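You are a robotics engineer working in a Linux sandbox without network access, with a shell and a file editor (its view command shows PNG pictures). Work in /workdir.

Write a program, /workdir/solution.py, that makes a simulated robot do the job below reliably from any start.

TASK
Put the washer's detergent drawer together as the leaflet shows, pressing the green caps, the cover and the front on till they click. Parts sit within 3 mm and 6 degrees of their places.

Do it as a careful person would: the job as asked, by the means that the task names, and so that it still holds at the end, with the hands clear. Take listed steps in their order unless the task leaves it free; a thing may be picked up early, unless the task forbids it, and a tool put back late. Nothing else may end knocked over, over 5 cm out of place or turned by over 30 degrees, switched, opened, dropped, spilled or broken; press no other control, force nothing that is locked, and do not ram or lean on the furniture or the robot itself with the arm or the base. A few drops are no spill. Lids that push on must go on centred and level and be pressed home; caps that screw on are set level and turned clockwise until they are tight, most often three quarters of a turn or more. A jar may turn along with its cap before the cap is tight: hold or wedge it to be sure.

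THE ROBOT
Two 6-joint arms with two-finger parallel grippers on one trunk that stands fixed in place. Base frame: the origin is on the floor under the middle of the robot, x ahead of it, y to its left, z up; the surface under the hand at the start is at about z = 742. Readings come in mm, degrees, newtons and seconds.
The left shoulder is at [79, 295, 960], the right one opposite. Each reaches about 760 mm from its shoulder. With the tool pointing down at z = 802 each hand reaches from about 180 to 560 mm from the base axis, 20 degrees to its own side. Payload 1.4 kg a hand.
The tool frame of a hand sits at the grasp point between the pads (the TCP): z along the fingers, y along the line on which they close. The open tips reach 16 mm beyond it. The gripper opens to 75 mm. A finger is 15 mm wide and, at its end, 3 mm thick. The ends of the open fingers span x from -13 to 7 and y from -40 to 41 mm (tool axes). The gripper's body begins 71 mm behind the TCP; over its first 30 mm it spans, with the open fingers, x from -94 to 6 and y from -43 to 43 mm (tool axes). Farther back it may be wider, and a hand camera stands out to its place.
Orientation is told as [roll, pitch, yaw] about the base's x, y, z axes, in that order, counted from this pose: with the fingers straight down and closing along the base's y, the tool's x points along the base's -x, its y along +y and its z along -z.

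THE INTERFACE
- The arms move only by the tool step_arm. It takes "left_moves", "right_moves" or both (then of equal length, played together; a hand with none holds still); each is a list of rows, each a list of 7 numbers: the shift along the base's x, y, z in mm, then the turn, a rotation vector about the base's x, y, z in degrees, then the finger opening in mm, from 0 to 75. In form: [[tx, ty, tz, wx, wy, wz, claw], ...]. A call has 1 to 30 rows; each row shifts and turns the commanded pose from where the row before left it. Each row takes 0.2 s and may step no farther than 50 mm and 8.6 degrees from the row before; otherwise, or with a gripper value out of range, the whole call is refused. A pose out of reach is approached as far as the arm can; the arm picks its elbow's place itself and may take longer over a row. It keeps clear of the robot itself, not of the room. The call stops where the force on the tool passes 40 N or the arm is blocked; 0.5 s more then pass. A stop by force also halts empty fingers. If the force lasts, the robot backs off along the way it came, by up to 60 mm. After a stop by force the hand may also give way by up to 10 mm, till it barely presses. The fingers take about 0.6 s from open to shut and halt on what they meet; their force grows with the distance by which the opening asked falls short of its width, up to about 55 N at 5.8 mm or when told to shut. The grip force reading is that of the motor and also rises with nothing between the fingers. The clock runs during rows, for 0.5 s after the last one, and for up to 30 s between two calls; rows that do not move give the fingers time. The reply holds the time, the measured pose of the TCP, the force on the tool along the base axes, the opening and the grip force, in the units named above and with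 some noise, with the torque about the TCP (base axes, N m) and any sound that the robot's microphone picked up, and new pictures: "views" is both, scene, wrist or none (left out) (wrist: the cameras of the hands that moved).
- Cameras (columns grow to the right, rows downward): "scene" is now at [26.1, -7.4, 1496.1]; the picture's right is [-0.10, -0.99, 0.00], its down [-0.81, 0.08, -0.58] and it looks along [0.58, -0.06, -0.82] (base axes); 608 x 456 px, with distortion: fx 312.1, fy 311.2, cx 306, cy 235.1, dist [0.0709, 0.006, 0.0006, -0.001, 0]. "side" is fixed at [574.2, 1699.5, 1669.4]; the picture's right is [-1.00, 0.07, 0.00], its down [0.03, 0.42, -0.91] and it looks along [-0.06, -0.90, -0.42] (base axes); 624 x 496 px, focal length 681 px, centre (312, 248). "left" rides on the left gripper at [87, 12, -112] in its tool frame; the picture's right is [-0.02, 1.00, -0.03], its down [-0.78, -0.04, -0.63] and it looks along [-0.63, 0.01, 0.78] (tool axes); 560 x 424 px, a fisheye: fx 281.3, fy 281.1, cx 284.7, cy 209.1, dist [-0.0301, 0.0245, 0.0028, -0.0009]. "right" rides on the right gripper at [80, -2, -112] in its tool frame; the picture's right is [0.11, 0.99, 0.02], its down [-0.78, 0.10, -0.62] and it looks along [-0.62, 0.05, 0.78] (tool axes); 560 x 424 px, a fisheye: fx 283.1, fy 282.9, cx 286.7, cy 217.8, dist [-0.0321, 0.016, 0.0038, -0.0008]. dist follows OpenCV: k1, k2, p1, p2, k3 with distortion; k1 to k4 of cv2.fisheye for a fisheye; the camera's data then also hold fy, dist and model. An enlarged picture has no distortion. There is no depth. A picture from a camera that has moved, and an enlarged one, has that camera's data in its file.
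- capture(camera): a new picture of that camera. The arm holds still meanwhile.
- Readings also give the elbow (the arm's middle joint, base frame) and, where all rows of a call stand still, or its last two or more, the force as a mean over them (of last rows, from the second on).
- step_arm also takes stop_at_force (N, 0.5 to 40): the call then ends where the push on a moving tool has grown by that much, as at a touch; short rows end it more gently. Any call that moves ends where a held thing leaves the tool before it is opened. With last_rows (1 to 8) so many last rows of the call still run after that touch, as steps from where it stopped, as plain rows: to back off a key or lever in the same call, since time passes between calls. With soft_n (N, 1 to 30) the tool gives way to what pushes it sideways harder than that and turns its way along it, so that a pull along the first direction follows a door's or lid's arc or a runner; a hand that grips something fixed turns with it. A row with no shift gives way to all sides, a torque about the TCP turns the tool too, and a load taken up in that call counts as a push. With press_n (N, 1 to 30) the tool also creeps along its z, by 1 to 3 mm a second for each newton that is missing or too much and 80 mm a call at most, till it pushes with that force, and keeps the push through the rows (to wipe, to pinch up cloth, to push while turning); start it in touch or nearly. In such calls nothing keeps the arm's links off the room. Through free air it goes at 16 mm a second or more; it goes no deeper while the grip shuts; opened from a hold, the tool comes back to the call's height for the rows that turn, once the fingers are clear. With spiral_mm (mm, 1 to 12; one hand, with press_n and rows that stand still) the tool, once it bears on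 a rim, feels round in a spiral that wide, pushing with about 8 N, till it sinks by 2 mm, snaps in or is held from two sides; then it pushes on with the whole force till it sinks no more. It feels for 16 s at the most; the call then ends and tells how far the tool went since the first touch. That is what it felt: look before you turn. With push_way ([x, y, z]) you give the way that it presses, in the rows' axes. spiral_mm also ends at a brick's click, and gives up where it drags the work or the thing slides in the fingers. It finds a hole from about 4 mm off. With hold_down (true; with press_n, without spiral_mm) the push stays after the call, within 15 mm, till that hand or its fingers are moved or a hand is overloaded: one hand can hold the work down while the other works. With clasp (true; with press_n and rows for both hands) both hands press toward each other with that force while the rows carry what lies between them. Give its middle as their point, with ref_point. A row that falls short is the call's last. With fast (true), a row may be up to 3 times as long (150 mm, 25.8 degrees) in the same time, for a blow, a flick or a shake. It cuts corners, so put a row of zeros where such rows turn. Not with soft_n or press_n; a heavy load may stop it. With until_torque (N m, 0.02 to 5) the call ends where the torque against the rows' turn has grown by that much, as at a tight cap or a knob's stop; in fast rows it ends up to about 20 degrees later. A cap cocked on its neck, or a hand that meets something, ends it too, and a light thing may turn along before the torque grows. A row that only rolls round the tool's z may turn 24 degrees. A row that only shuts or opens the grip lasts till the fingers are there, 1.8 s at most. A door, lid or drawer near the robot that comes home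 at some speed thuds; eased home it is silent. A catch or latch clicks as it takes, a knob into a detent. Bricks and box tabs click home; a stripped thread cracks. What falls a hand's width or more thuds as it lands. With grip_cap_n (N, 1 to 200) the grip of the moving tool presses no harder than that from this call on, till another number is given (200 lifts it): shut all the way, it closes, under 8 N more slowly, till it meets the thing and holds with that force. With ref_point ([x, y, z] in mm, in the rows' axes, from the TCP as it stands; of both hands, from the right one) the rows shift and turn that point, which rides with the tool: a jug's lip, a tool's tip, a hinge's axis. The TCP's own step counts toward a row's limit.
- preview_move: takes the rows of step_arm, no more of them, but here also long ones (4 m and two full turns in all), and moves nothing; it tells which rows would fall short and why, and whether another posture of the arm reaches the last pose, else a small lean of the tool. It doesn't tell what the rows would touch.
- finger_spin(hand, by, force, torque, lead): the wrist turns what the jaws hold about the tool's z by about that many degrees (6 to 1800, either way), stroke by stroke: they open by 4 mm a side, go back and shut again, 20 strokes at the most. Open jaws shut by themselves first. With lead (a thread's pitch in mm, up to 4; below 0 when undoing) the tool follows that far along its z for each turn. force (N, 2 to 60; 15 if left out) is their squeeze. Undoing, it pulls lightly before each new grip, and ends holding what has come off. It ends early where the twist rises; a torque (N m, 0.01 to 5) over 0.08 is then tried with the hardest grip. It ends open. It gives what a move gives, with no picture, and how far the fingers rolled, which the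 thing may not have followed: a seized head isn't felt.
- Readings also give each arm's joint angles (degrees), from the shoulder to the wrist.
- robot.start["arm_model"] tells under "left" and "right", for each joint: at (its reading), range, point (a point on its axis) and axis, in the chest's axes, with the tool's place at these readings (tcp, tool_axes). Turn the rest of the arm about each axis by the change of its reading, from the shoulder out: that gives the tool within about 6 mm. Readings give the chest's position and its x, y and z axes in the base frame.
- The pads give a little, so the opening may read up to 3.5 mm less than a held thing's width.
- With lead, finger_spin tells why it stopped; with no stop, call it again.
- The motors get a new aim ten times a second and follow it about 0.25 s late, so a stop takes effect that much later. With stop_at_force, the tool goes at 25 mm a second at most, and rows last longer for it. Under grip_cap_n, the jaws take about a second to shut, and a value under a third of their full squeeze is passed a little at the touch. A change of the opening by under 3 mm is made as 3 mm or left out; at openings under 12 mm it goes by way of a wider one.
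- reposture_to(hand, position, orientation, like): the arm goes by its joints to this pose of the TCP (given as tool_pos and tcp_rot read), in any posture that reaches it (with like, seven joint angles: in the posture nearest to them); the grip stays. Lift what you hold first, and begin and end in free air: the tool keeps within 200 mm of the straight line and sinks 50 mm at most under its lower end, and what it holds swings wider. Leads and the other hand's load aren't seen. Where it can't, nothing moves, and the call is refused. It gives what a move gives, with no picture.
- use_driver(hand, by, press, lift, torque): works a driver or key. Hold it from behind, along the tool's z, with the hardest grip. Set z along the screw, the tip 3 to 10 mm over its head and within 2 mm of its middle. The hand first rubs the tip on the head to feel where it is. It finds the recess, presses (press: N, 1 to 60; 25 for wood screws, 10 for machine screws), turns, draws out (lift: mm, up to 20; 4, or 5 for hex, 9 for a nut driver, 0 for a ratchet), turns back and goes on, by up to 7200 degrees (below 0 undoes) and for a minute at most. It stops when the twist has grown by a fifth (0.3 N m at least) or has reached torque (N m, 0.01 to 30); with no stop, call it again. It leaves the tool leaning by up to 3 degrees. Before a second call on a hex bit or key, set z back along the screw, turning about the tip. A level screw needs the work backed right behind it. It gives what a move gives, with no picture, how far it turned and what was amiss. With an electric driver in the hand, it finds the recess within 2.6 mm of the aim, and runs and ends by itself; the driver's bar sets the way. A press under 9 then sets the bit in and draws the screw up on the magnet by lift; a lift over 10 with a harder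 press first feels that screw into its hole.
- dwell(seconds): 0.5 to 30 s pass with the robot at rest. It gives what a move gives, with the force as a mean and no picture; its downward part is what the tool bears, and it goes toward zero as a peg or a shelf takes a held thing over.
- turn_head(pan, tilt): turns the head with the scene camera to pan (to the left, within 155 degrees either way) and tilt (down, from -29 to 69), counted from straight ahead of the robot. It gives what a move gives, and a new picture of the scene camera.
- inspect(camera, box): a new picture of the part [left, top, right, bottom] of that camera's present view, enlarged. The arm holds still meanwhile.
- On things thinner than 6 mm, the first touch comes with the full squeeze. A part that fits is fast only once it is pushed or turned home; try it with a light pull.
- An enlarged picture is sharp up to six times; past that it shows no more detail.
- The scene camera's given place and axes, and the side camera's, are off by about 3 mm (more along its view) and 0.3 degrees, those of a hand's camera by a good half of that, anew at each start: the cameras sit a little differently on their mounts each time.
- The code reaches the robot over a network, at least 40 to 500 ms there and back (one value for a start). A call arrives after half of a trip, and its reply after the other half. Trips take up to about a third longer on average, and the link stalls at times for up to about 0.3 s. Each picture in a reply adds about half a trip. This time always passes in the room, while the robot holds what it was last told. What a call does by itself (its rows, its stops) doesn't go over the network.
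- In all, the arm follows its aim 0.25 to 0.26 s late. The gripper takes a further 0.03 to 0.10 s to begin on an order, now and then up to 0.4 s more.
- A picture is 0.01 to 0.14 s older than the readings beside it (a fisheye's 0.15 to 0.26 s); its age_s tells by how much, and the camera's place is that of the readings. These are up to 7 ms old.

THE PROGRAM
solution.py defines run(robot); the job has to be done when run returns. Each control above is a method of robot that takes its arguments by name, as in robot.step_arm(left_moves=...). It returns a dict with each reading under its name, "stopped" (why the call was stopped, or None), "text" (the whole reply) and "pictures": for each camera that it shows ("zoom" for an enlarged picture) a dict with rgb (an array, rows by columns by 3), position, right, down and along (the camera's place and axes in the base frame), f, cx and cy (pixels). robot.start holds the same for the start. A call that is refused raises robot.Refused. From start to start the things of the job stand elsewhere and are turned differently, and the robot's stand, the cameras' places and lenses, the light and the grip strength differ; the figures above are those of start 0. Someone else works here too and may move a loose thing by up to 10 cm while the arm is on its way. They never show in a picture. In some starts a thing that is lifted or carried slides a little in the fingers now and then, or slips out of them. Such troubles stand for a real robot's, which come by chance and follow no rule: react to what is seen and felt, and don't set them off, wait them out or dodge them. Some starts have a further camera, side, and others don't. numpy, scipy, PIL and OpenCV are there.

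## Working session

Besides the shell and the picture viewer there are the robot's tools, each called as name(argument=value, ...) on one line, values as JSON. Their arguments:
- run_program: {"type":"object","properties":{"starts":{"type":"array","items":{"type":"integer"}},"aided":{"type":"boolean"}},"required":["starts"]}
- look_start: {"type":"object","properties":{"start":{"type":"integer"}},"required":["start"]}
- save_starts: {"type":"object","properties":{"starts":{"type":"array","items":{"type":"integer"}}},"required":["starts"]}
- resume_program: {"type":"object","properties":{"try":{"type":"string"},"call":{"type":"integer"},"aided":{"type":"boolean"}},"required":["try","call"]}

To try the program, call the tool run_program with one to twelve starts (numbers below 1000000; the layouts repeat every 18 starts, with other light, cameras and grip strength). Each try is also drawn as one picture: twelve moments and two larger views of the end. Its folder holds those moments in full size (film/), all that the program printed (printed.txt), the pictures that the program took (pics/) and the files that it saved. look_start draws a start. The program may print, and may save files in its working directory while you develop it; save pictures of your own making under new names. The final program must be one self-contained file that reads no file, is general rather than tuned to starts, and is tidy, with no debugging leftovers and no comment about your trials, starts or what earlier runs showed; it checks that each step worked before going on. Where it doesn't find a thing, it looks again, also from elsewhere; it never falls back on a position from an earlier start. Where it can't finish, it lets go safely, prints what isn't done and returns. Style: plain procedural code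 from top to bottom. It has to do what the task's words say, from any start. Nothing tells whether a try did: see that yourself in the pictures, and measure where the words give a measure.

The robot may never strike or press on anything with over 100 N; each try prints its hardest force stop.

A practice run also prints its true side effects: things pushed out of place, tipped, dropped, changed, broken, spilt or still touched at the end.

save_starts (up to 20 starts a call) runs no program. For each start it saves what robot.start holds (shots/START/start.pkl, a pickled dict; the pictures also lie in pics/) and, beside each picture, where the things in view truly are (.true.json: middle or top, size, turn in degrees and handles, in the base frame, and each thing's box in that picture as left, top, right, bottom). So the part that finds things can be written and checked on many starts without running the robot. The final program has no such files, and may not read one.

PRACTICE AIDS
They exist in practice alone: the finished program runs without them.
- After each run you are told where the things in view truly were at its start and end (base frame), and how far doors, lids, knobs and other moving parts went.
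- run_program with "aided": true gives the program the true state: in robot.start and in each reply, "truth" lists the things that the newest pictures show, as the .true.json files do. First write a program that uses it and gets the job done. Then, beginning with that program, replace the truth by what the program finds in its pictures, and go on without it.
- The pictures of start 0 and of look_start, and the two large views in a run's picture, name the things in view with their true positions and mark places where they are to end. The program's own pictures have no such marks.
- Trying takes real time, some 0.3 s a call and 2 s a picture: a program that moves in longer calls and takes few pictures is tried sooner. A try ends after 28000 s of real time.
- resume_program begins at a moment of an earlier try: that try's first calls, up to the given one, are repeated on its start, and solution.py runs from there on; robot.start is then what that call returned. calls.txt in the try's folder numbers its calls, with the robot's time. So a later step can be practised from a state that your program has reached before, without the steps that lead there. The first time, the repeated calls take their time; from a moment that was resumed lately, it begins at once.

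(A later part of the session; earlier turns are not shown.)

```bash
cd /workdir && cat src/c_vision.py src/d_arm.py
```

```text
# ---------------------------------------------------------------- fitting a model to a picture
# A body is (model, its pose in the camera's frame, scale). A change of a body has seven
# numbers: shift, rotation vector, and growth in percent.

def camera_pose(picture):
    u, _, v = np.linalg.svd(np.array([picture["right"], picture["down"], picture["along"]], float).T)
    return pose(picture["position"], u @ v)


def pixels(picture, points):
    """Where points of the camera's frame appear in its picture."""
    points = np.atleast_2d(points)
    x, y = points[:, :2].T / np.maximum(points[:, 2], 1e-3)
    k = picture.get("dist")
    if picture.get("model") == "fisheye":
        r = np.hypot(x, y) + 1e-12
        t = np.arctan(r)
        gain = t * np.polyval([k[3], k[2], k[1], k[0], 1], t * t) / r
        x, y = x * gain, y * gain
    elif k is not None:
        r = x * x + y * y
        gain = np.polyval([k[4], k[1], k[0], 1], r) + 2 * k[2] * y + 2 * k[3] * x
        x, y = x * gain + k[3] * r, y * gain + k[2] * r
    return np.stack([picture["f"] * x + picture["cx"], picture.get("fy", picture["f"]) * y + picture["cy"]], 1)


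def in_frame(picture, points):
    uv = pixels(picture, points)
    return (points[:, 2] > 10) & np.all((uv > 3) & (uv < np.array(picture["rgb"].shape[1::-1]) - 4), 1)


def features(picture):
    """Brightness and two colour differences, on a roughly logarithmic scale."""
    if "features" not in picture:
        light = np.log(cv2.GaussianBlur(np.asarray(picture["rgb"], np.float32), (0, 0), 0.7) + 60)
        picture["features"] = light @ np.float32([[1 / 3, 1, 0.5], [1 / 3, -1, 0.5], [1 / 3, 0, -1]])
    return picture["features"]


def hidden(body, points):
    """Which points of the camera's frame the body hides."""
    model, M, scale = body
    back = inv(M)
    at_point = (apply(back, points) / scale @ model.planes[:, :3].T + model.planes[:, 3]).astype(np.float32)
    fall = at_point - (model.planes[:, :3] @ back[:3, 3] / scale + model.planes[:, 3]).astype(np.float32)
    fall[np.abs(fall) < 1e-6] = 1e-6
    crossing = at_point / fall
    enters = np.maximum.reduceat(np.where(fall > 0, crossing, 0), model.first, axis=1)
    leaves = np.minimum.reduceat(np.where(fall < 0, crossing, 1), model.first, axis=1)
    return (np.minimum(leaves, 1) - np.maximum(enters, 0)).max(1) * np.linalg.norm(points, axis=1) > 0.02


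def visible_edges(picture, body, others=(), most=900):
    """The body's edges that show in the picture, their points, and which of them are outlines."""
    model, M, scale = body
    edges = model.edges
    sight = inv(M)[:3, 3] / scale - edges[:, :3]
    n1, n2 = edges[:, 6:9], edges[:, 9:12]
    faces1, faces2 = np.sum(sight * n1, 1) > 0, np.sum(sight * n2, 1) > 0
    outline = faces1 != faces2
    points = apply(M, edges[:, :3] * scale)
    keep = np.flatnonzero(in_frame(picture, points) & (outline | faces1 & (np.sum(n1 * n2, 1) < 0.65) & (not model.dark)))
    keep = keep[::len(keep) // most + 1]
    for blocker in (body, *others):
        keep = keep[~hidden(blocker, points[keep])]
    return edges[keep], points[keep], outline[keep]


def project_edges(picture, points, directions):
    """Edge points in the picture, their normals there, and how a shift moves them along these."""
    uv = pixels(picture, points)
    slope = np.stack([(pixels(picture, points + axis * 0.01) - uv) * 100 for axis in np.eye(3)], 2)
    normal = unit(np.einsum("nij,nj->ni", slope, directions))[:, ::-1] * [-1, 1]
    return uv, normal, np.einsum("ni,nij->nj", normal, slope)


def scan_edges(picture, body, others, reach):
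    """Seek steps of colour across each visible edge, up to reach pixels to either side."""
    edges, points, outline = visible_edges(picture, body, others, 900 if reach < 8 else 450)
    if len(edges) < 12:
        return None
    M = body[1]
    uv, normal, gain = project_edges(picture, points, edges[:, 3:6] @ M[:3, :3].T)
    offsets = np.arange(-reach - 1, reach + 1.01, 0.5)
    line = uv[:, None] - 0.5 + normal[:, None] * offsets[:, None]
    along = (normal[:, ::-1] * [1, -1])[:, None]
    colour = np.mean([cv2.remap(features(picture), (line + k * along).astype(np.float32), None, cv2.INTER_CUBIC,
                                borderMode=cv2.BORDER_REPLICATE) for k in (-1.5, 0, 1.5)], 0)
    steps = colour[:, 2:] - colour[:, :-2]
    height = np.linalg.norm(steps, axis=2)
    a, b, c = height[:, :-2], height[:, 1:-1], height[:, 2:]
    peak = (b > a) & (b >= c)
    # Of two faces that meet, the one that looks more upward is the brighter.
    between = (edges[:, 6:9] - edges[:, 9:12]) @ M[:3, :3].T
    upward = between @ picture["eye"][2, :3]
    brighter = np.sign(np.sum(between * gain, 1) * upward) * (np.abs(upward) > 0.3) * ~outline * edges[:, 13]
    peak &= steps[:, 1:-1, 0] * brighter[:, None] >= 0
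    # Edges that run in a rare direction count more, or a long part could slide along itself.
    usual = normal.T * edges[:, 12] @ normal / edges[:, 12].sum() + 0.02 * np.eye(2)
    weight = edges[:, 12] * (0.3 + 0.35 * np.sum(normal @ np.linalg.inv(usual) * normal, 1))
    lever = points - M[:3, 3]
    return SimpleNamespace(J=np.c_[gain, np.radians(np.cross(lever, gain)), np.sum(gain * lever, 1) / 100],
                           offset=offsets[2:-2] + 0.25 * peak * (a - c) / np.minimum(a - 2 * b + c, -1e-9),
                           strength=peak * b * b / (b * b + 0.025 ** 2) * weight[:, None],
                           total=weight.sum(), per_mm=np.median(np.linalg.norm(gain, axis=1)))


def match(scan, change, width):
    """Pair each edge with its nearest step: the normal equations and the share of edges found."""
    width = width * np.hypot(1.0, 0.25 * scan.per_mm)
    likely = scan.strength * np.exp(-0.5 * ((scan.offset - (scan.J @ change)[:, None]) / width) ** 2)
    best = np.arange(len(likely)), likely.argmax(1)
    weighted = scan.J.T * likely[best] / (1.5 + (0.4 * scan.per_mm) ** 2)
    return weighted @ scan.J, weighted @ scan.offset[best], likely[best].sum() / scan.total


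def sway(scan, doubt):
    """By how many pixels the edges may be off."""
    return np.sqrt(np.mean(np.sum(scan.J @ doubt * scan.J, 1)))


def best_change(scan, doubt):
    """Search by annealed sampling for the change that lays the most edges on steps of colour."""
    J, strength = scan.J.astype(np.float32), scan.strength.astype(np.float32)
    count, length = strength.shape
    firmness, stiffness = np.linalg.inv(doubt), scan.J.T @ scan.J / count
    changes = S.rng.multivariate_normal(np.zeros(7), doubt, 3000, method="cholesky")
    changes[0] = 0
    for blur in np.geomspace(max(sway(scan, doubt) / 4, 1), 0.7, 9):
        score = np.minimum(cv2.GaussianBlur(strength, (int(blur * 6) * 2 + 1, 1), blur * 2) * blur * 5,
                           cv2.dilate(strength, np.ones((1, int(blur * 4) * 2 + 1))))
        score[:, [0, -1]] = 0
        cells = np.clip((changes.astype(np.float32) @ J.T * 2 + length / 2).astype(np.int32), 0, length - 1)
        merit = score.ravel()[cells + np.arange(count) * length].mean(1) - 0.002 * np.sum(changes @ firmness * changes, 1)
        best = changes[np.argsort(-merit)[:40]]
        scatter = np.linalg.inv(4 * stiffness / blur ** 2 + 4 * firmness)
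        changes = np.vstack([best, np.repeat(best, 25, 0)
                             + S.rng.multivariate_normal(np.zeros(7), scatter, 1000, method="cholesky")])
    return best[0]


def fit(picture, body, doubt, others=(), tries=1):
    """Fit a body whose change has the covariance doubt. Gives (share of edges found, body)."""
    model, guess, scale = body
    firmness = np.linalg.inv(doubt)

    def changed(change):
        return model, nudge(guess, change), scale + change[6] / 100

    best = 0.0, body
    first = scan_edges(picture, body, others, 1)
    for attempt in range(tries if first else 0):
        total = S.rng.multivariate_normal(np.zeros(7), doubt, method="cholesky") * min(attempt, 1)
        for share in (1, 0.1, 0, 0):
            scan = scan_edges(picture, changed(total), others, int(min(70, 5 + 2.5 * sway(first, doubt * share))))
            if scan is None:
                break
            if share:
                total = total + best_change(scan, doubt * share)
                continue
            change = np.zeros(7)
            for width in (1.6, 1.3, 1, 1):
                H, g, found = match(scan, change, width)
                change = np.linalg.solve(H + firmness, g - firmness @ total)
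            total = total + change
        else:
            best = max(best, (found, changed(total)), key=lambda result: result[0])
        if best[0] > 0.8:
            break
    return best


def coloured(picture, hue):
    """The pixels that may belong to a part of this hue."""
    hsv = cv2.cvtColor(cv2.GaussianBlur(np.asarray(picture["rgb"], np.float32) / 255, (0, 0), 1), cv2.COLOR_RGB2HSV)
    if hue is None:
        return hsv[..., 1] < 0.33
    return ((hsv[..., 0] - hue[0]) % 360 < hue[1] - hue[0]) & (hsv[..., 1] > (0.3 if hue[0] < 60 else 0.14))


def edge_maps(picture, hue):
    """For eight directions: how strong an edge of this hue lies near each second pixel."""
    gx, gy = (cv2.Sobel(features(picture), cv2.CV_32F, *order) / 8 for order in ((1, 0), (0, 1)))
    steps = np.array([np.sum((gx * np.cos(a) + gy * np.sin(a)) ** 2, 2) for a in np.arange(8) * np.pi / 8], np.float32)
    near = cv2.dilate(coloured(picture, hue).astype(np.uint8), np.ones((3, 3)))
    maps = steps / (steps + 0.035 ** 2) * (steps > 0.85 * steps.max(0)) * near
    return np.array([cv2.GaussianBlur(cv2.dilate(m, np.ones((3, 3))), (0, 0), 0.8)[::2, ::2] for m in maps])


def sweep(picture, name, stances, cells):
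    """Slide a part's edges over the picture, in each stance and round each cell (x, y) of the table.

    Gives the best few world poses."""
    model, eye = PARTS[name].model, picture["eye"]
    reach = int(16 * picture["f"] / (eye[2, 3] - S.table)) + 1
    maps = np.pad(edge_maps(picture, PARTS[name].hue), ((0, 0), (reach, reach), (reach, reach)))
    windows = np.lib.stride_tricks.sliding_window_view(maps, (2 * reach + 1,) * 2, (1, 2))
    span = int(max(size(np.ptp(model.bounds, axis=0)), 90) / 32 * reach)
    busy = span * cv2.blur(maps.max(0), (span, span))[reach:-reach, reach:-reach]
    hits = []
    for x, y in cells:
        u, v = (pixels(picture, apply(inv(eye), (x, y, S.table + 25)))[0] / 2).astype(int)
        if not (0 <= v < busy.shape[0] and 0 <= u < busy.shape[1] and busy[v, u] > 1):
            continue
        for stance in stances:
            T = pose((x, y, 0)) @ stance
            M = inv(eye) @ T
            edges, points, _ = visible_edges(picture, (model, M, S.scale), most=130)
            if len(edges) < 25:
                continue
            uv, normal, _ = project_edges(picture, points, edges[:, 3:6] @ M[:3, :3].T)
            direction = np.round(np.arctan2(normal[:, 1], normal[:, 0]) * 8 / np.pi).astype(int) % 8
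            score = windows[direction, (uv[:, 1] / 2).astype(int), (uv[:, 0] / 2).astype(int)].mean(0)
            peaks = score * (score == cv2.dilate(score, np.ones((5, 5))))
            middle = points.mean(0)
            for row, column in zip(*np.unravel_index(np.argsort(-peaks, None)[:2], score.shape)):
                was = eye[:3, :3] @ middle
                now = eye[:3, :3] @ (middle + np.array([column - reach, row - reach, 0]) * 2 * middle[2] / picture["f"])
                hits.append((peaks[row, column], pose(now * was[2] / now[2] - was) @ T))
    chosen = []
    for _, T in sorted(hits, key=lambda hit: -hit[0])[:150]:
        if len(chosen) < 8 and all(size(diff(T, other)) > 14 for other in chosen):
            chosen.append(T)
    return chosen


# ---------------------------------------------------------------- the arms
# Joint angles here are: swing, shoulder (from upright), elbow (from straight), wrist pitch,
# wrist side tilt and roll. "Motor" poses are as the robot reads them, all others are true poses.

JOINTS_FROM = np.array([-120, -60, 20, -70, -85, -116.5])
JOINTS_TO = np.array([120, 115, 148, 100, 85, 116.5])


def motor_pose(reply, hand):
    turn = Rotation.from_euler("xyz", reply[hand + "_tcp_rot"], degrees=True).as_matrix()
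    return pose(reply[hand + "_tool_pos"], turn @ DOWN)


def new_arm(start, hand):
    model = start["arm_model"][hand]
    point, axis = np.array(model["point"]), np.array(model["axis"])
    wrist = point[5] + axis[5] * (axis[5] @ (point[4] - point[5]))
    return SimpleNamespace(base=np.r_[point[0, :2], point[1, 2]] + start["chest position"],
                           offset=size(point[1, :2] - point[0, :2]),
                           links=(size(point[3] - point[1]), size(point[4] - point[3]), size(wrist - point[4])),
                           tool=np.array(model["tool_axes"]) @ (model["tcp"] - wrist),
                           aim=motor_pose(start, hand), read=motor_pose(start, hand),
                           claw=75, opening=start[hand + "_opening"], holds=None, grasp=0,
                           lag=np.zeros(6), sightings=[], weights=None)


def joint_angles(hand, T):
    """The joint angles for a tool pose; beyond reach, those of the stretched arm."""
    arm = S.arms[hand]
    upper, fore, last = arm.links
    wrist = T[:3, 3] - T[:3, :3] @ arm.tool - arm.base
    swing = np.arctan2(wrist[1], wrist[0])
    R = rot([0, 0, -np.degrees(swing)]) @ T[:3, :3]
    pitch = np.arctan2(R[0, 2], R[2, 2]) % (2 * np.pi)
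    out = np.hypot(wrist[0], wrist[1]) - arm.offset - last * np.sin(pitch)
    up = wrist[2] - last * np.cos(pitch)
    elbow = np.arccos(np.clip((out ** 2 + up ** 2 - upper ** 2 - fore ** 2) / (2 * upper * fore), -1, 1))
    shoulder = np.arctan2(out, up) - np.arctan2(fore * np.sin(elbow), upper + fore * np.cos(elbow))
    return np.degrees([swing, shoulder, elbow, pitch - shoulder - elbow,
                       -np.arcsin(np.clip(R[1, 2], -1, 1)), np.arctan2(R[1, 0], R[1, 1])])


def joint_room(q):
    """How far the nearest joint is from the end of its range."""
    return min(np.min((q - JOINTS_FROM) * [1, 1, 1.4, 1, 1, 1]), np.min(JOINTS_TO - q))


def chain(hand, q):
    """The tool's pose at these joint angles, and how it changes with each of them."""
    arm = S.arms[hand]
    links = [arm.base, (arm.offset, 0, 0), *[(0, 0, length) for length in arm.links], (0, 0, 0)]
    T, axes, points = np.eye(4), [], []
    for link, axis, angle in zip(links, np.eye(3)[[2, 1, 1, 1, 0, 2]], q):
        T = T @ pose(link, rot(axis * angle))
        axes.append(T[:3, :3] @ axis)
        points.append(T[:3, 3])
    T = T @ pose(arm.tool)
    return T, np.r_[np.radians(np.cross(axes, T[:3, 3] - points)).T, np.transpose(axes)]


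def reachable(hand, T):
    """A motor pose near T that the arm can take: if need be, the tool leans outward."""
    for _ in range(30):
        q = joint_angles(hand, T)
        if q[2] > JOINTS_FROM[2] and q[3] < JOINTS_TO[3]:
            break
        T = nudge(T, np.r_[0, 0, 0, rot([0, 0, q[0]]) @ (0, -1, 0)])
    return T if joint_room(q) > 0 else chain(hand, np.clip(q, JOINTS_FROM, JOINTS_TO))[0]


def posture(hand, T):
    """What the error of a motor pose depends on: fixed offsets, and sag and play in the joints."""
    q = joint_angles(hand, T)
    J = chain(hand, q)[1]
    fixed = np.hstack([J * [1.2, 1.2, 1.5, 2, 2, 2], np.sqrt(spread(5, 0.4)),
                       np.kron(np.eye(2), T[:3, :3]) @ np.sqrt(spread(2, 0.7))])
    return SimpleNamespace(q=q, fixed=fixed, sag=J * 0.4, play=J @ J.T * 0.15 ** 2 + spread(0.3, 0.05))


def likeness(a, b):
    return a.fixed @ b.fixed.T + a.sag @ b.sag.T * np.exp(-0.5 * np.sum((a.q - b.q) ** 2) / 60 ** 2)


def learn_error(hand, true, doubt):
    """Note where a hand was seen to be. Its reading's error is learnt as a Gaussian process."""
    arm = S.arms[hand]
    new = posture(hand, arm.read)
    new.error, new.noise = diff(true, arm.read), new.play + doubt
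    arm.sightings = [old for old in arm.sightings if size(old.q - new.q) > 4][-40:] + [new]
    arm.weights = np.linalg.inv(np.block([[likeness(a, b) + (a.noise if a is b else 0) for b in arm.sightings]
                                          for a in arm.sightings]))


def reading_error(hand, T):
    """The expected error of a motor pose, and its covariance."""
    arm, here = S.arms[hand], posture(hand, T)
    doubt = likeness(here, here) + here.play
    if not arm.sightings:
        return np.zeros(6), doubt
    shared = np.hstack([likeness(here, old) for old in arm.sightings])
    doubt = doubt - shared @ arm.weights @ shared.T
    last = arm.sightings[-1]
    shared[:, -6:] += last.noise * np.exp(-0.5 * np.sum((here.q - last.q) ** 2) / 25 ** 2)
    return shared @ arm.weights @ np.concatenate([old.error for old in arm.sightings]), (doubt + doubt.T) / 2


def for_motors(hand, T):
    """The motor pose at which the tool truly is at T."""
    return nudge(T, -reading_error(hand, nudge(T, -reading_error(hand, T)[0]))[0])


def where(name):
    """The world pose of a part, a hand or a camera."""
    if name == "world":
        return np.eye(4)
    parent, relative = S.frames[name]
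    return where(parent) @ relative


def attach(name, parent):
    S.frames[name] = parent, inv(where(parent)) @ where(name)


def take_readings(reply):
    for hand, arm in S.arms.items():
        arm.read, arm.opening = motor_pose(reply, hand), reply[hand + "_opening"]
        S.frames[hand] = "world", nudge(arm.read, reading_error(hand, arm.read)[0])
    S.clicks += any(sound in reply["text"] for sound in ("click", "snap"))
    for arm in S.arms.values():
        if arm.holds and (arm.opening < arm.grasp / 2 or "left the" in (reply["stopped"] or "")):
            name, arm.holds = arm.holds, None
            attach(name, "world")
            raise Setback(f"the {name} slipped out of the fingers")


def line(start, goal, pace):
    """Poses from start to goal, at most pace mm and 8 degrees apart."""
    change = diff(goal, start)
    count = int(max(size(change[:3]) / pace, size(change[3:]) / 8)) + 1
    return [nudge(start, change * (k + 1) / count) for k in range(count)]


def drive(hand, aims, pace=45, still=1, may_stop=False, **options):
    """Send a hand through these motor poses, and let it stand for some rows."""
    arm = S.arms[hand]
    path = [arm.aim]
    for aim in aims:
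        path += line(path[-1], reachable(hand, aim), pace)
    path += path[-1:] * still
    for first in range(0, len(path) - 1, 30):
        steps = list(zip(path[first:first + 30], path[first + 1:]))
        reply = S.robot.step_arm(**{hand + "_moves": [[*diff(b, a).tolist(), float(arm.claw)] for a, b in steps]}, **options)
        fell_short = "out of reach" in reply["text"]
        arm.aim = steps[-1][1]
        if reply["stopped"] or fell_short:
            arm.aim = nudge(motor_pose(reply, hand), arm.lag * [1, 1, 0, 1, 1, 1])
        take_readings(reply)
        if fell_short and size(diff(steps[-1][1], arm.read)) > 20 and not may_stop:
            raise Setback(f"the {hand} hand did not arrive")
        if reply["stopped"] and not may_stop:
            raise Setback(f"the {hand} hand met something")
        if reply["stopped"]:
            break
    return reply


def shift(hand, goal, pace=8, learn=0.0, **options):
    """A short straight move that allows for the arm's lag behind its aim, and may learn that lag."""
    arm = S.arms[hand]
    reply = drive(hand, [nudge(for_motors(hand, goal), arm.lag)], pace, **options)
    arm.lag = arm.lag + np.asarray(learn) * (np.clip(diff(arm.aim, arm.read), -12, 12) - arm.lag)
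    return reply


def ease(hand, goal, heights):
    """Come down on the goal in small steps, so that the aim is mended on the way."""
    for height in heights:
        shift(hand, raised(goal, height), learn=0.6)


def swing_path(hand, start, goal):
    """Poses from start to goal along even joint motion that doesn't dip below the straight line."""
    q0, q1 = joint_angles(hand, start), joint_angles(hand, goal)
    count = int(max(np.abs(q1 - q0).max() / 6, size(diff(goal, start)[:3]) / 28)) + 2
    path = []
    for share in (1 - np.cos(np.linspace(0, np.pi, count + 1)[1:-1])) / 2:
        T = chain(hand, q0 + share * (q1 - q0))[0]
        path.append(raised(T, max(0, start[2, 3] + share * (goal[2, 3] - start[2, 3]) - T[2, 3])))
    return path + [goal]


def load_cloud(hand):
    """Points of a hand and of what it holds, in the tool frame."""
    arm = S.arms[hand]
    clouds = [hand_model(round(arm.opening)).cloud]
    if arm.holds:
        clouds.append(apply(S.frames[arm.holds][1], PARTS[arm.holds].model.cloud * S.scale))
    return np.vstack(clouds)


def arm_cloud(hand, T):
    """World points of a hand at T, of its load and of its forearm."""
    arm, q = S.arms[hand], joint_angles(hand, T)
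    elbow = turned(q[0], arm.base) @ pose((arm.offset, 0, 0), rot([0, q[1], 0])) @ pose((0, 0, arm.links[0]), rot([0, q[2], 0]))
    forearm = lathe(0, 0, [(55, z) for z in np.linspace(0, arm.links[1] + 40, 8)], 8)
    return np.vstack([apply(T, load_cloud(hand)[::2]), apply(elbow, forearm)])


def gap_between(points, others):
    return cKDTree(others).query(points)[0].min()


def aloft(hand, T, height):
    """T, raised until the hand and its load are at least this high above the table."""
    return raised(T, max(0, S.table + height - apply(T, load_cloud(hand))[:, 2].min()))


def route(hand, goal, height):
    """Motor poses that rise to this height above the table, swing round the other arm, and come
    down on the goal. None if the other arm is in the way."""
    arm, other = S.arms[hand], OTHER[hand]
    up, over, down = (reachable(hand, for_motors(hand, T))
                      for T in (aloft(hand, where(hand), height), aloft(hand, goal, height), goal))
    obstacle = cKDTree(arm_cloud(other, S.arms[other].read))

    def gap(T):
        return obstacle.query(arm_cloud(hand, T), distance_upper_bound=90)[0].min()

    def outward(T, angle):
        return reachable(hand, turned(angle * np.sign(arm.base[1]), arm.base) @ pose(-arm.base) @ T)

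    for first, last in sorted(product((0, 20, 45), repeat=2), key=sum) if min(gap(over), gap(down)) > 64 else ():
        stops = [up] + [outward(T, angle) for T, angle in ((up, first), (over, last)) if angle] + [over]
        way = [T for a, b in zip(stops, stops[1:]) for T in swing_path(hand, a, b)]
        least = min(70, gap(up) - 3, gap(over) - 3)
        if all(gap(T) > least for T in way):
            return line(arm.aim, up, 12) + way + line(over, down, 12)
    return None


def travel(hand, goal, height=90, give_way=True):
    """Take a hand to a distant goal; if need be, the other hand gives way."""
    arm = S.arms[hand]
    way = route(hand, goal, height)
    if not way and give_way:
        park(OTHER[hand], False)
        way = route(hand, goal, height)
    if not way:
        raise Setback("the arms are in each other's way")
    drive(hand, way)
    arm.lag = np.clip(diff(arm.aim, arm.read), -4, 4) / 2
    arm.aim = nudge(arm.read, 2 * arm.lag)


def set_claw(hand, opening, **options):
    S.arms[hand].claw = min(75, opening)
    return drive(hand, [], still=4, **options)


def park(hand, give_way=True):
    """Take a hand to its own side, out of the scene camera's view. A load stays over the table."""
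    arm = S.arms[hand]
    side = np.sign(arm.base[1])
    rest = (pose(arm.base + [260, 0, -90]) if arm.holds else turned(60 * side, arm.base + [90, 220 * side, -10])) @ pose(axes=DOWN)
    if size(diff(rest, arm.read)) > 30:
        travel(hand, aloft(hand, nudge(rest, reading_error(hand, rest)[0]), 90), 90 if arm.holds else 130, give_way)


def park_both():
    """Park the hands, the higher one first. Arms that hinder each other back apart."""
    for hand in sorted(HANDS, key=lambda hand: -where(hand)[2, 3]) * 3:
        try:
            park(hand, False)
        except Setback:
            mine, theirs = (arm_cloud(each, S.arms[each].read) for each in (hand, OTHER[hand]))
            gaps, nearest = cKDTree(theirs).query(mine)
            away = unit(np.sum((mine - theirs[nearest]) / gaps[:, None] ** 6, 0))
            drive(hand, [aloft(hand, pose(40 * away) @ S.arms[hand].aim, 90)], 10, may_stop=True)
```

```bash
cd /workdir && cat src/e_look.py src/f_plan.py
```

```text
# ---------------------------------------------------------------- looking

SEEN = 0.5  # the share of a part's edges that must be found in a hand camera's picture
FOUND = 0.62  # and in the scene camera's
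SURE = 0.8  # with this share, no other place needs to be considered


def zoom(camera, points, margin=10):
    """An enlarged picture that shows these world points with a margin in mm."""
    lens = S.lenses[camera]
    local = apply(inv(where(camera + " camera")), points)
    uv = pixels(lens, local[local[:, 2] > 10])
    frame = np.array(lens["rgb"].shape[1::-1])
    half = np.ptp(uv, axis=0) / 2 + margin * lens["f"] / np.median(np.linalg.norm(local, axis=1))
    shape = frame / frame[0] if camera == "scene" else np.ones(2)
    half = np.clip(np.max(half / shape), frame[0] / 12, 170) * shape
    middle = np.clip((uv.min(0) + uv.max(0)) / 2, half, frame - half)
    reply = S.robot.inspect(camera=camera, box=[int(v) for v in np.r_[middle - half, middle + half]])
    return dict(reply["pictures"]["zoom"], eye=where(camera + " camera"))


def corners_of(name, T=None):
    return apply(where(name) if T is None else T, PARTS[name].model.corners * S.scale)


def middle_of(name, T=None):
    return apply(where(name) if T is None else T, PARTS[name].model.bounds.mean(0) * S.scale)


def known_parts():
    return [name for name in PARTS if name in S.frames]


def rides_on(name, other):
    parent = S.frames[name][0]
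    return parent == other or parent != "world" and rides_on(parent, other)


def body_in(camera, name):
    M = inv(where(camera + " camera")) @ where(name)
    if name in HANDS:
        return hand_model(round(S.arms[name].opening), name != camera), M, 1.0
    return PARTS[name].model, M, S.scale


def blockers(camera, name):
    """The other bodies that may hide some of this one from the camera."""
    def cone(body):
        middle = apply(body[1], body[0].bounds.mean(0) * body[2])
        ratio = size(np.ptp(body[0].bounds, axis=0)) / 2 / size(middle)
        return unit(middle), np.arcsin(ratio) if ratio < 1 else np.pi

    axis, angle = cone(body_in(camera, name))
    bodies = [body_in(camera, other) for other in (*HANDS, *known_parts()) if other != name]
    return [body for body in bodies if np.arccos(min(1, cone(body)[0] @ axis)) < angle + cone(body)[1]]


def wobble(name):
    """How far a part may be tilted from the way it was last seen: the plates can lean in their holders."""
    return 2.5 if name in S.frames and name in ("gate", "front") else 0.3


def usual_doubt(name):
    """How far a frame may have strayed against its parent since it was last seen."""
    parent = S.frames[name][0]
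    if name in HANDS:
        return 2 * reading_error(name, S.arms[name].read)[1]
    if name not in PARTS:
        return spread(0.02, 0.005)
    if parent in HANDS:
        return spread((3, 1, 3), (2.5, 5, 1.5))
    if parent == "world":
        return spread((1.5, 1.5, 0.7), (wobble(name), wobble(name), 1))
    return spread((0.5, 0.5, 1), 0.7)


def wide_doubt(name):
    """The same if it has been pushed, or has slid in the fingers."""
    if name in PARTS and S.frames[name][0] == "world":
        return spread((5, 5, 2), (2 * wobble(name), 2 * wobble(name), 4))
    return usual_doubt(name) * (3 if name in HANDS else 7)


def relation(nodes, a, b):
    """How b's pose in a's frame, and the scale, change with the world poses of the nodes."""
    J = np.zeros((7, 6 * len(nodes) + 1))
    J[6, -1] = b not in HANDS or a == "world"
    back = where(a)[:3, :3].T
    for name, sign in ((a, -1), (b, 1)):
        if name != "world":
            k = 6 * nodes.index(name)
            J[:6, k:k + 6] = sign * np.kron(np.eye(2), back)
            if name == a:
                J[:3, k + 3:k + 6] = back @ np.radians(np.cross(np.eye(3), where(b)[:3, 3] - where(a)[:3, 3]))
    return J


def adjust(nodes, ties):
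    """Move the nodes to agree best with all ties, and give their covariance.

    A tie is (a, b, pose of b in a, scale, H, g): normal equations for a change from that pose."""
    for _ in range(3):
        normal, pull = 0, 0
        for a, b, relative, scale, H, g in ties:
            J = relation(nodes, a, b)
            change = np.r_[diff(inv(where(a)) @ where(b), relative), 100 * (S.scale - scale) * J[6, -1]]
            normal, pull = normal + J.T @ H @ J, pull + J.T @ (g - H @ change)
        step = np.linalg.solve(normal, pull)
        moved = {name: nudge(where(name), step[6 * k:6 * k + 6]) for k, name in enumerate(nodes)}
        for name in nodes:
            parent = S.frames[name][0]
            S.frames[name] = parent, inv(moved.get(parent, np.eye(4))) @ moved[name]
        S.scale += step[-1] / 100
    return np.linalg.inv(normal)


def with_growth(doubt, percent=0.001):
    full = np.diag(np.full(7, float(percent) ** 2))
    full[:6, :6] = doubt
    return full


def register(pictures, names, doubts=None, growth=0.001):
    """Fit the named bodies in all pictures at once, and update them and the hands.

    Gives for each the best share of its edges that a picture showed."""
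    nodes = []
    for name in [camera + " camera" for camera in pictures] + list(names):
        while name != "world" and name not in nodes:
            nodes.append(name)
            name = S.frames[name][0]
    priors = []
    for name in nodes:
        doubt = with_growth(doubts[name] if name in (doubts or {}) else usual_doubt(name), growth * len(nodes) ** 0.5)
        priors.append((S.frames[name][0], name, S.frames[name][1], S.scale, np.linalg.inv(doubt), np.zeros(7)))
    fits, ties, shares = {}, {}, {}

    def tie(camera, name, body, width):
        scan = scan_edges(pictures[camera], body, blockers(camera, name), 6)
        if scan:
            H, g, shares[camera, name] = match(scan, np.zeros(7), width)
            ties[camera, name] = camera + " camera", name, body[1], body[2], H, g

    covariance = adjust(nodes, priors)
    # The clearest fits are taken first, and narrow down the search for the others.
    for least, name, camera in product((SURE, 0.7, SEEN), names, pictures):
        if (camera, name) in ties:
            continue
        J, expected = relation(nodes, camera + " camera", name), body_in(camera, name)
        doubt = J @ covariance @ J.T + with_growth(spread(0.7, 0.4))
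        tries = int(np.clip(np.trace(doubt[:3, :3]) ** 0.5 / 2, 1, 8))
        fits.setdefault((camera, name), []).append(fit(pictures[camera], expected, doubt, blockers(camera, name), tries))
        for found, body in sorted(fits[camera, name], key=lambda result: -result[0]):
            change = diff(body[1], expected[1])
            if found > least and change @ np.linalg.solve(doubt[:6, :6], change) < 28:
                tie(camera, name, body, 1)
                covariance = adjust(nodes, priors + list(ties.values()))
                break
    for width in (1.5, 1, 1):
        for camera, name in list(ties):
            tie(camera, name, body_in(camera, name), width)
        covariance = adjust(nodes, priors + list(ties.values()))
    for hand in {camera for camera, name in ties if camera in HANDS and name in PARTS and S.frames[name][0] != camera}:
        k = 6 * nodes.index(hand)
        learn_error(hand, where(hand), covariance[k:k + 6, k:k + 6])
    return {name: max(shares.get((camera, name), 0) for camera in pictures) for name in names}


def resting(name, axes, floor):
    """A part with these axes, its middle over the origin and its lowest point at this height."""
    T = pose(axes=axes)
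    return pose((*-middle_of(name, T)[:2], floor - corners_of(name, T)[:, 2].min())) @ T


def fit_in_scene(picture, name, T, doubt, growth=0.001):
    """Fit a part near a world pose: (share found, pose, scale)."""
    eye = picture["eye"]
    back = np.kron(np.eye(2), eye[:3, :3].T)
    poses = {other: T @ inv(where(name)) @ where(other) if rides_on(other, name) else where(other) for other in known_parts()}
    others = [(PARTS[other].model, inv(eye) @ P, S.scale) for other, P in poses.items()
              if other != name and size(middle_of(other, P) - middle_of(name, T)) < 150]
    found, (_, M, scale) = fit(picture, (PARTS[name].model, inv(eye) @ T, S.scale),
                               with_growth(back @ doubt @ back.T, growth), others)
    return found * in_frame(picture, corners_of(name, M)).all(), eye @ M, scale


def confirm(camera, name, T, doubt, growth):
    """Look closely for a part near T: (share found, pose, scale)."""
    picture = zoom(camera, corners_of(name, T), 25)
    fits = [fit_in_scene(picture, name, T @ turned(turn), doubt, growth) for turn in (0, *PARTS[name].twins) * 2]
    return max(fits, key=lambda result: result[0])


def survey_pictures(camera="scene", strips=(0, 360, -360)):
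    """Overlapping enlarged pictures of the table, in strips round these values of y."""
    return {y: zoom(camera, box((220, 740), (y - 250, y + 250), [S.table + 20]), 0) for y in strips}


def search(name, pictures, doubt, growth):
    """Seek a part all over the table. Gives the likeliest poses."""
    spec = PARTS[name]
    step = min(12, 700 / size(np.ptp(spec.model.bounds, axis=0)))
    yaws = [0] if spec.turns is ROUND else np.arange(S.rng.uniform(0, step), 360 / len(spec.turns), step)
    stances = [resting(name, rot([0, 0, yaw]), S.table + 2) for yaw in yaws]
    taken = [middle_of(other) for other in known_parts() if other not in (name, "shell") and not rides_on(other, name)]
    fits = [fit_in_scene(picture, name, T, doubt, growth) for y, picture in pictures.items()
            for T in sweep(picture, name, stances, product(range(230, 740, 60), range(y - 150, y + 151, 60)))]
    places = []
    for found, T, _ in sorted(fits, key=lambda result: -result[0]):
        if found > 0.5 and all(size(middle_of(name, T) - middle) > 12 for middle in taken):
            taken.append(middle_of(name, T))
            places.append(T)
    return places[:4]


def locate(name, rise=2.0, growth=0.001, pictures=None):
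    """Find a loose part: where it was last, else anywhere in the scene camera's view, else from the hands."""
    doubt = spread((rise + 2, rise + 2, rise), (wobble(name), wobble(name), 4))

    def places():
        if name in S.frames:
            yield "scene", where(name)
        yield from product(["scene"], search(name, pictures or survey_pictures(), doubt, growth))
        for hand, side in zip(HANDS, (1, -1)):
            if best[0] < FOUND and not S.arms[hand].holds:
                travel(hand, pose((300, 200 * side, S.table + 290), DOWN))
                yield from product([hand], search(name, survey_pictures(hand, (60 * side, 360 * side)), doubt, growth))

    park_both()
    best = 0, None, None
    for camera, T in places():
        best = max(best, confirm(camera, name, T, doubt, growth), key=lambda result: result[0])
        if best[0] > min(SURE, S.shares.get(name, 1) - 0.05):
            break
    if best[0] < FOUND:
        raise Setback(f"the {name} was not found")
    S.shares[name], S.frames[name], S.scale = max(best[0], 0.72), ("world", best[1]), best[2]


def free_table(without):
    """A function that tells how far points (x, y) lie from anything that isn't bare table."""
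    picture = zoom("scene", box((170, 620), (-350, 350), [S.table]), 0)
    xs, ys = np.arange(170, 620, 2), np.arange(-350, 350, 2)
    eye = inv(where("scene camera"))
    grid = pixels(picture, apply(eye, box(xs, ys, [S.table]))).reshape(len(xs), len(ys), 2).astype(np.float32)
    colour = cv2.GaussianBlur(features(picture), (0, 0), 1)
    top = cv2.remap(colour, grid, None, cv2.INTER_LINEAR)
    unlike = top - np.median(top[30:130], (0, 1))
    edge = np.hypot(*(np.linalg.norm(g, axis=2) for g in np.gradient(top, axis=(0, 1))))
    taken = (np.linalg.norm(unlike * [0.4, 1, 1], axis=2) > 0.17) | (edge > 0.07)
    ignored = np.zeros(colour.shape[:2], np.uint8)
    cv2.fillConvexPoly(ignored, cv2.convexHull(pixels(picture, apply(eye, corners_of(without))).astype(np.int32)), 1)
    taken &= cv2.dilate(cv2.remap(ignored, grid, None, cv2.INTER_NEAREST), np.ones((11, 11))) == 0
    taken[[0, -1]] = taken[:, [0, -1]] = True
    room = 2 * cv2.distanceTransform((~taken).astype(np.uint8), cv2.DIST_L2, 5)

    def room_at(points):
        cells = np.clip((np.atleast_2d(points)[:, :2] - [xs[0], ys[0]]) / 2, 0, np.array(room.shape) - 1).astype(int)
        return room[cells[:, 0], cells[:, 1]].min()

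    return room_at


# ---------------------------------------------------------------- planning

def clearance(points, without=None):
    """How far these world points stay from the table and from the parts that stand on it."""
    room = points[:, 2].min() - S.table
    for name in known_parts():
        model = PARTS[name].model
        if name != without and S.frames[name][0] not in HANDS:
            local = apply(inv(where(name)), points) / S.scale
            local = local[np.all((local > model.bounds[0] - 15) & (local < model.bounds[1] + 15), 1)]
            room = min(room, distance_to(model, local).min() if len(local) else 15)
    return room


def clear_of_trunk(points):
    """Whether these points keep off the robot's mast and off the plate that carries its arms."""
    x, y, z = points.T
    return not np.any((np.hypot(x, y) < 130) | (x < 172) & (z < 905))


def grips(name):
    """The ways to grip a part, each with the pose of the pads' middle in the part's frame."""
    for (middle, axis, width, slant), flip, lean in product(PARTS[name].holds, (0, 180), range(-56, 57, 7)):
        axes = rot([0, 0, flip + 90 * (axis == 0)]) @ DOWN @ rot([0, lean, 0])
        yield SimpleNamespace(pads=pose(np.multiply(middle, S.scale), axes), width=width * S.scale,
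                              slant=slant, lean=abs(lean))


def station(hand, name, grip, T, picking):
    """The best way to have a gripped part at T: its cost, the part's turn, the tool's pose in the
    part's frame, and how far the fingers can open there. None if there is no way."""
    ways = []
    for turn, slant in product(PARTS[name].turns, range(-grip.slant, grip.slant + 1, 2) if picking else [0]):
        tool = turned(turn) @ grip.pads @ pose(axes=rot([slant, 0, 0])) @ pose((0, 0, -10))
        if (T @ tool)[2, 2] > -0.45 or joint_room(joint_angles(hand, T @ tool)) < -10:
            continue
        motors = for_motors(hand, T @ tool)
        q = joint_angles(hand, motors)
        room = min(joint_room(q), joint_room(joint_angles(hand, raised(motors, 50))) + 6)
        if room > 3 and clear_of_trunk(apply(motors, hand_model(75).cloud)):
            ways.append((abs(slant) + slant ** 2 / 10 + 0.3 * grip.lean + 0.02 * abs(q[5]) + max(0, 18 - room) ** 2 / 6, turn, slant, tool))
    best = None
    for cost, turn, slant, tool in sorted(ways, key=lambda way: way[0]):
        for gap, penalty in ((20, 0), (14, 3), (8, 8), (5, 16)) if picking else ((10, 0), (7, 2), (4, 6)):
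            if best and cost + penalty >= best.cost:
                break
            opening = min(75, round(grip.width + gap))
            cloud = apply(T @ tool, hand_model(opening).cloud)
            room = min(clearance(np.vstack([cloud + (0, 0, z) for z in (0, 12, 30)]), name),
                       distance_to(PARTS[name].model, apply(inv(T), cloud) / S.scale).min() * 4)
            total = cost + penalty + max(0, 6 - room) ** 2
            if room > 0.5 and not (best and total >= best.cost):
                best = SimpleNamespace(cost=total, turn=turn, slant=slant, tool=tool, opening=opening)
    return best


def plan_carry(name, start, end):
    """The best hand and grip to take a part from one pose to another, or None."""
    best = None
    for grip, hand in product(sorted(grips(name), key=lambda grip: grip.lean), HANDS):
        if best and best.cost < 1.2 * grip.lean:
            break
        pick = station(hand, name, grip, start, True)
        put = pick and station(hand, name, grip, end, False)
        if put:
            across = max(0, -np.sign(S.arms[hand].base[1]) * start[1, 3]) / 10
            cost = pick.cost + put.cost + 0.6 * grip.lean + across
            if not best or cost < best.cost:
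                best = SimpleNamespace(cost=cost, hand=hand, grip=grip, pick=pick, put=put, end=end)
    return best


def seat_of(name, shell=None):
    """The world pose that a part is to have, on the shell as it stands or as given."""
    spec = PARTS[name]
    if shell is None:
        under = where(spec.on)
    else:
        under = shell if spec.on == "shell" else seat_of(spec.on, shell)
    return under @ pose(np.multiply(spec.seat, S.scale))


def plan_bench():
    """Where to set the shell so that both arms can work on it, and how to take it there."""
    room_at = free_table("shell")
    outline = PARTS["shell"].model.cloud * S.scale
    plans = []
    for yaw in (45, 225, 30, 210, 60, 240):
        spots = []
        for x, y in product(range(300, 431, 10), range(-90, 91, 15)):
            T = turned(yaw, (x, y, S.table))
            room = room_at(np.vstack([apply(T, outline), corners_of("front", seat_of("front", T))]))
            spots.append((np.hypot(x - 345, y) / 5 + max(0, 30 - room) ** 2 / 6 + abs(yaw % 180 - 45) / 2, T))
        cost, T = min(spots, key=lambda spot: spot[0])
        if plans and cost > min(plan.cost for plan in plans):
            continue
        plan = plan_carry("shell", where("shell"), T)
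        if plan:
            later = [plan_carry(name, where(name), seat_of(name, T)) for name in ("cover", "front")]
            plan.cost = cost + plan.cost / 3 + sum(each.cost if each else 150 for each in later)
            plans.append(plan)
    if not plans:
        raise Setback("the shell is out of reach")
    return min(plans, key=lambda plan: plan.cost)


def bare_spot(room_at, side):
    spots = box(range(260, 461, 20), side * np.arange(120, 321, 20), [S.table])
    return min(spots, key=lambda p: size(p[:2] - (340, 230 * side)) + 5 * max(0, 90 - room_at(p)))


def plan_restage(name):
    """A place on the bare table from which the part can be taken to its seat, and the way there."""
    room_at = free_table(name)
    plans = []
    for side in (1, -1):
        spot = bare_spot(room_at, side)
        for yaw in range(0, 360 // len(PARTS[name].turns), 30):
            T = turned(yaw, spot)
            plan = room_at(corners_of(name, T)) > 8 and plan_carry(name, where(name), T)
            onward = plan and plan_carry(name, T, seat_of(name))
            if onward:
                plan.cost = plan.cost / 3 + onward.cost + size(spot - where(name)[:3, 3]) / 30
                plans.append(plan)
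    if not plans:
        raise Setback(f"the {name} cannot be gripped where it lies")
    return min(plans, key=lambda plan: plan.cost)


def plan_lay_aside(hand):
    """A place on the bare table for the part that this hand holds."""
    name = S.arms[hand].holds
    spot = bare_spot(free_table(name), np.sign(S.arms[hand].base[1]))
    end = max((turned(yaw, spot) for yaw in ROUND), key=lambda T: joint_room(joint_angles(hand, T @ inv(S.frames[name][1]))))
    return SimpleNamespace(hand=hand, end=end, put=SimpleNamespace(turn=0))


def plan_watch(hand, name, T, tool):
    """A pose from which this hand's camera sees a part at T while the other hand is at tool."""
    target, mount = middle_of(name, T), S.frames[hand + " camera"][1]
    other = OTHER[hand]
    other_sight = unit(target - (tool @ S.frames[other + " camera"][1])[:3, 3])
    busy = np.vstack([arm_cloud(other, raised(tool, height)) for height in (0, 50, 100)])
    cloud = hand_model(75).cloud[::4]
    options = []
    for yaw, lean, aside, distance in product(range(0, 360, 15), (15, 28, 40, 52), (-0.5, 0, 0.5), (250, 300, 360)):
        axes = rot([0, 0, yaw]) @ rot([0, -lean, 0]) @ DOWN
        sight = axes @ unit(np.array([-0.3, aside, 1]))
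        post = pose(target - distance * sight - axes @ mount[:3, 3], axes)
        nearest, _, lowest = apply(post, cloud).min(0)
        if nearest > 70 and lowest > S.table + 85 and joint_room(joint_angles(hand, post)) > 8:
            across = size(np.cross(sight, other_sight))
            options.append((across - distance / 600 - abs(sight[2] + 0.58), post))
    best = -np.inf, None
    for merit, post in sorted(options, key=lambda option: -option[0]):
        if merit + 1.5 < best[0]:
            break
        points = arm_cloud(hand, post)
        if gap_between(points, busy) < 76 or not clear_of_trunk(points):
            continue
        back = inv(post @ mount)
        body = PARTS[name].model, back @ T, S.scale
        others = [(hand_model(75, False), back @ post, 1.0), (hand_model(round(S.arms[other].opening)), back @ tool, 1.0)]
        shown, whole = (len(visible_edges(S.lenses[hand], body, hiding, 200)[0]) for hiding in (others, ()))
        merit += 1.5 * shown / max(whole, 1)
        if merit > best[0] and route(hand, post, 90):
            best = merit, post
    return best[1]
```

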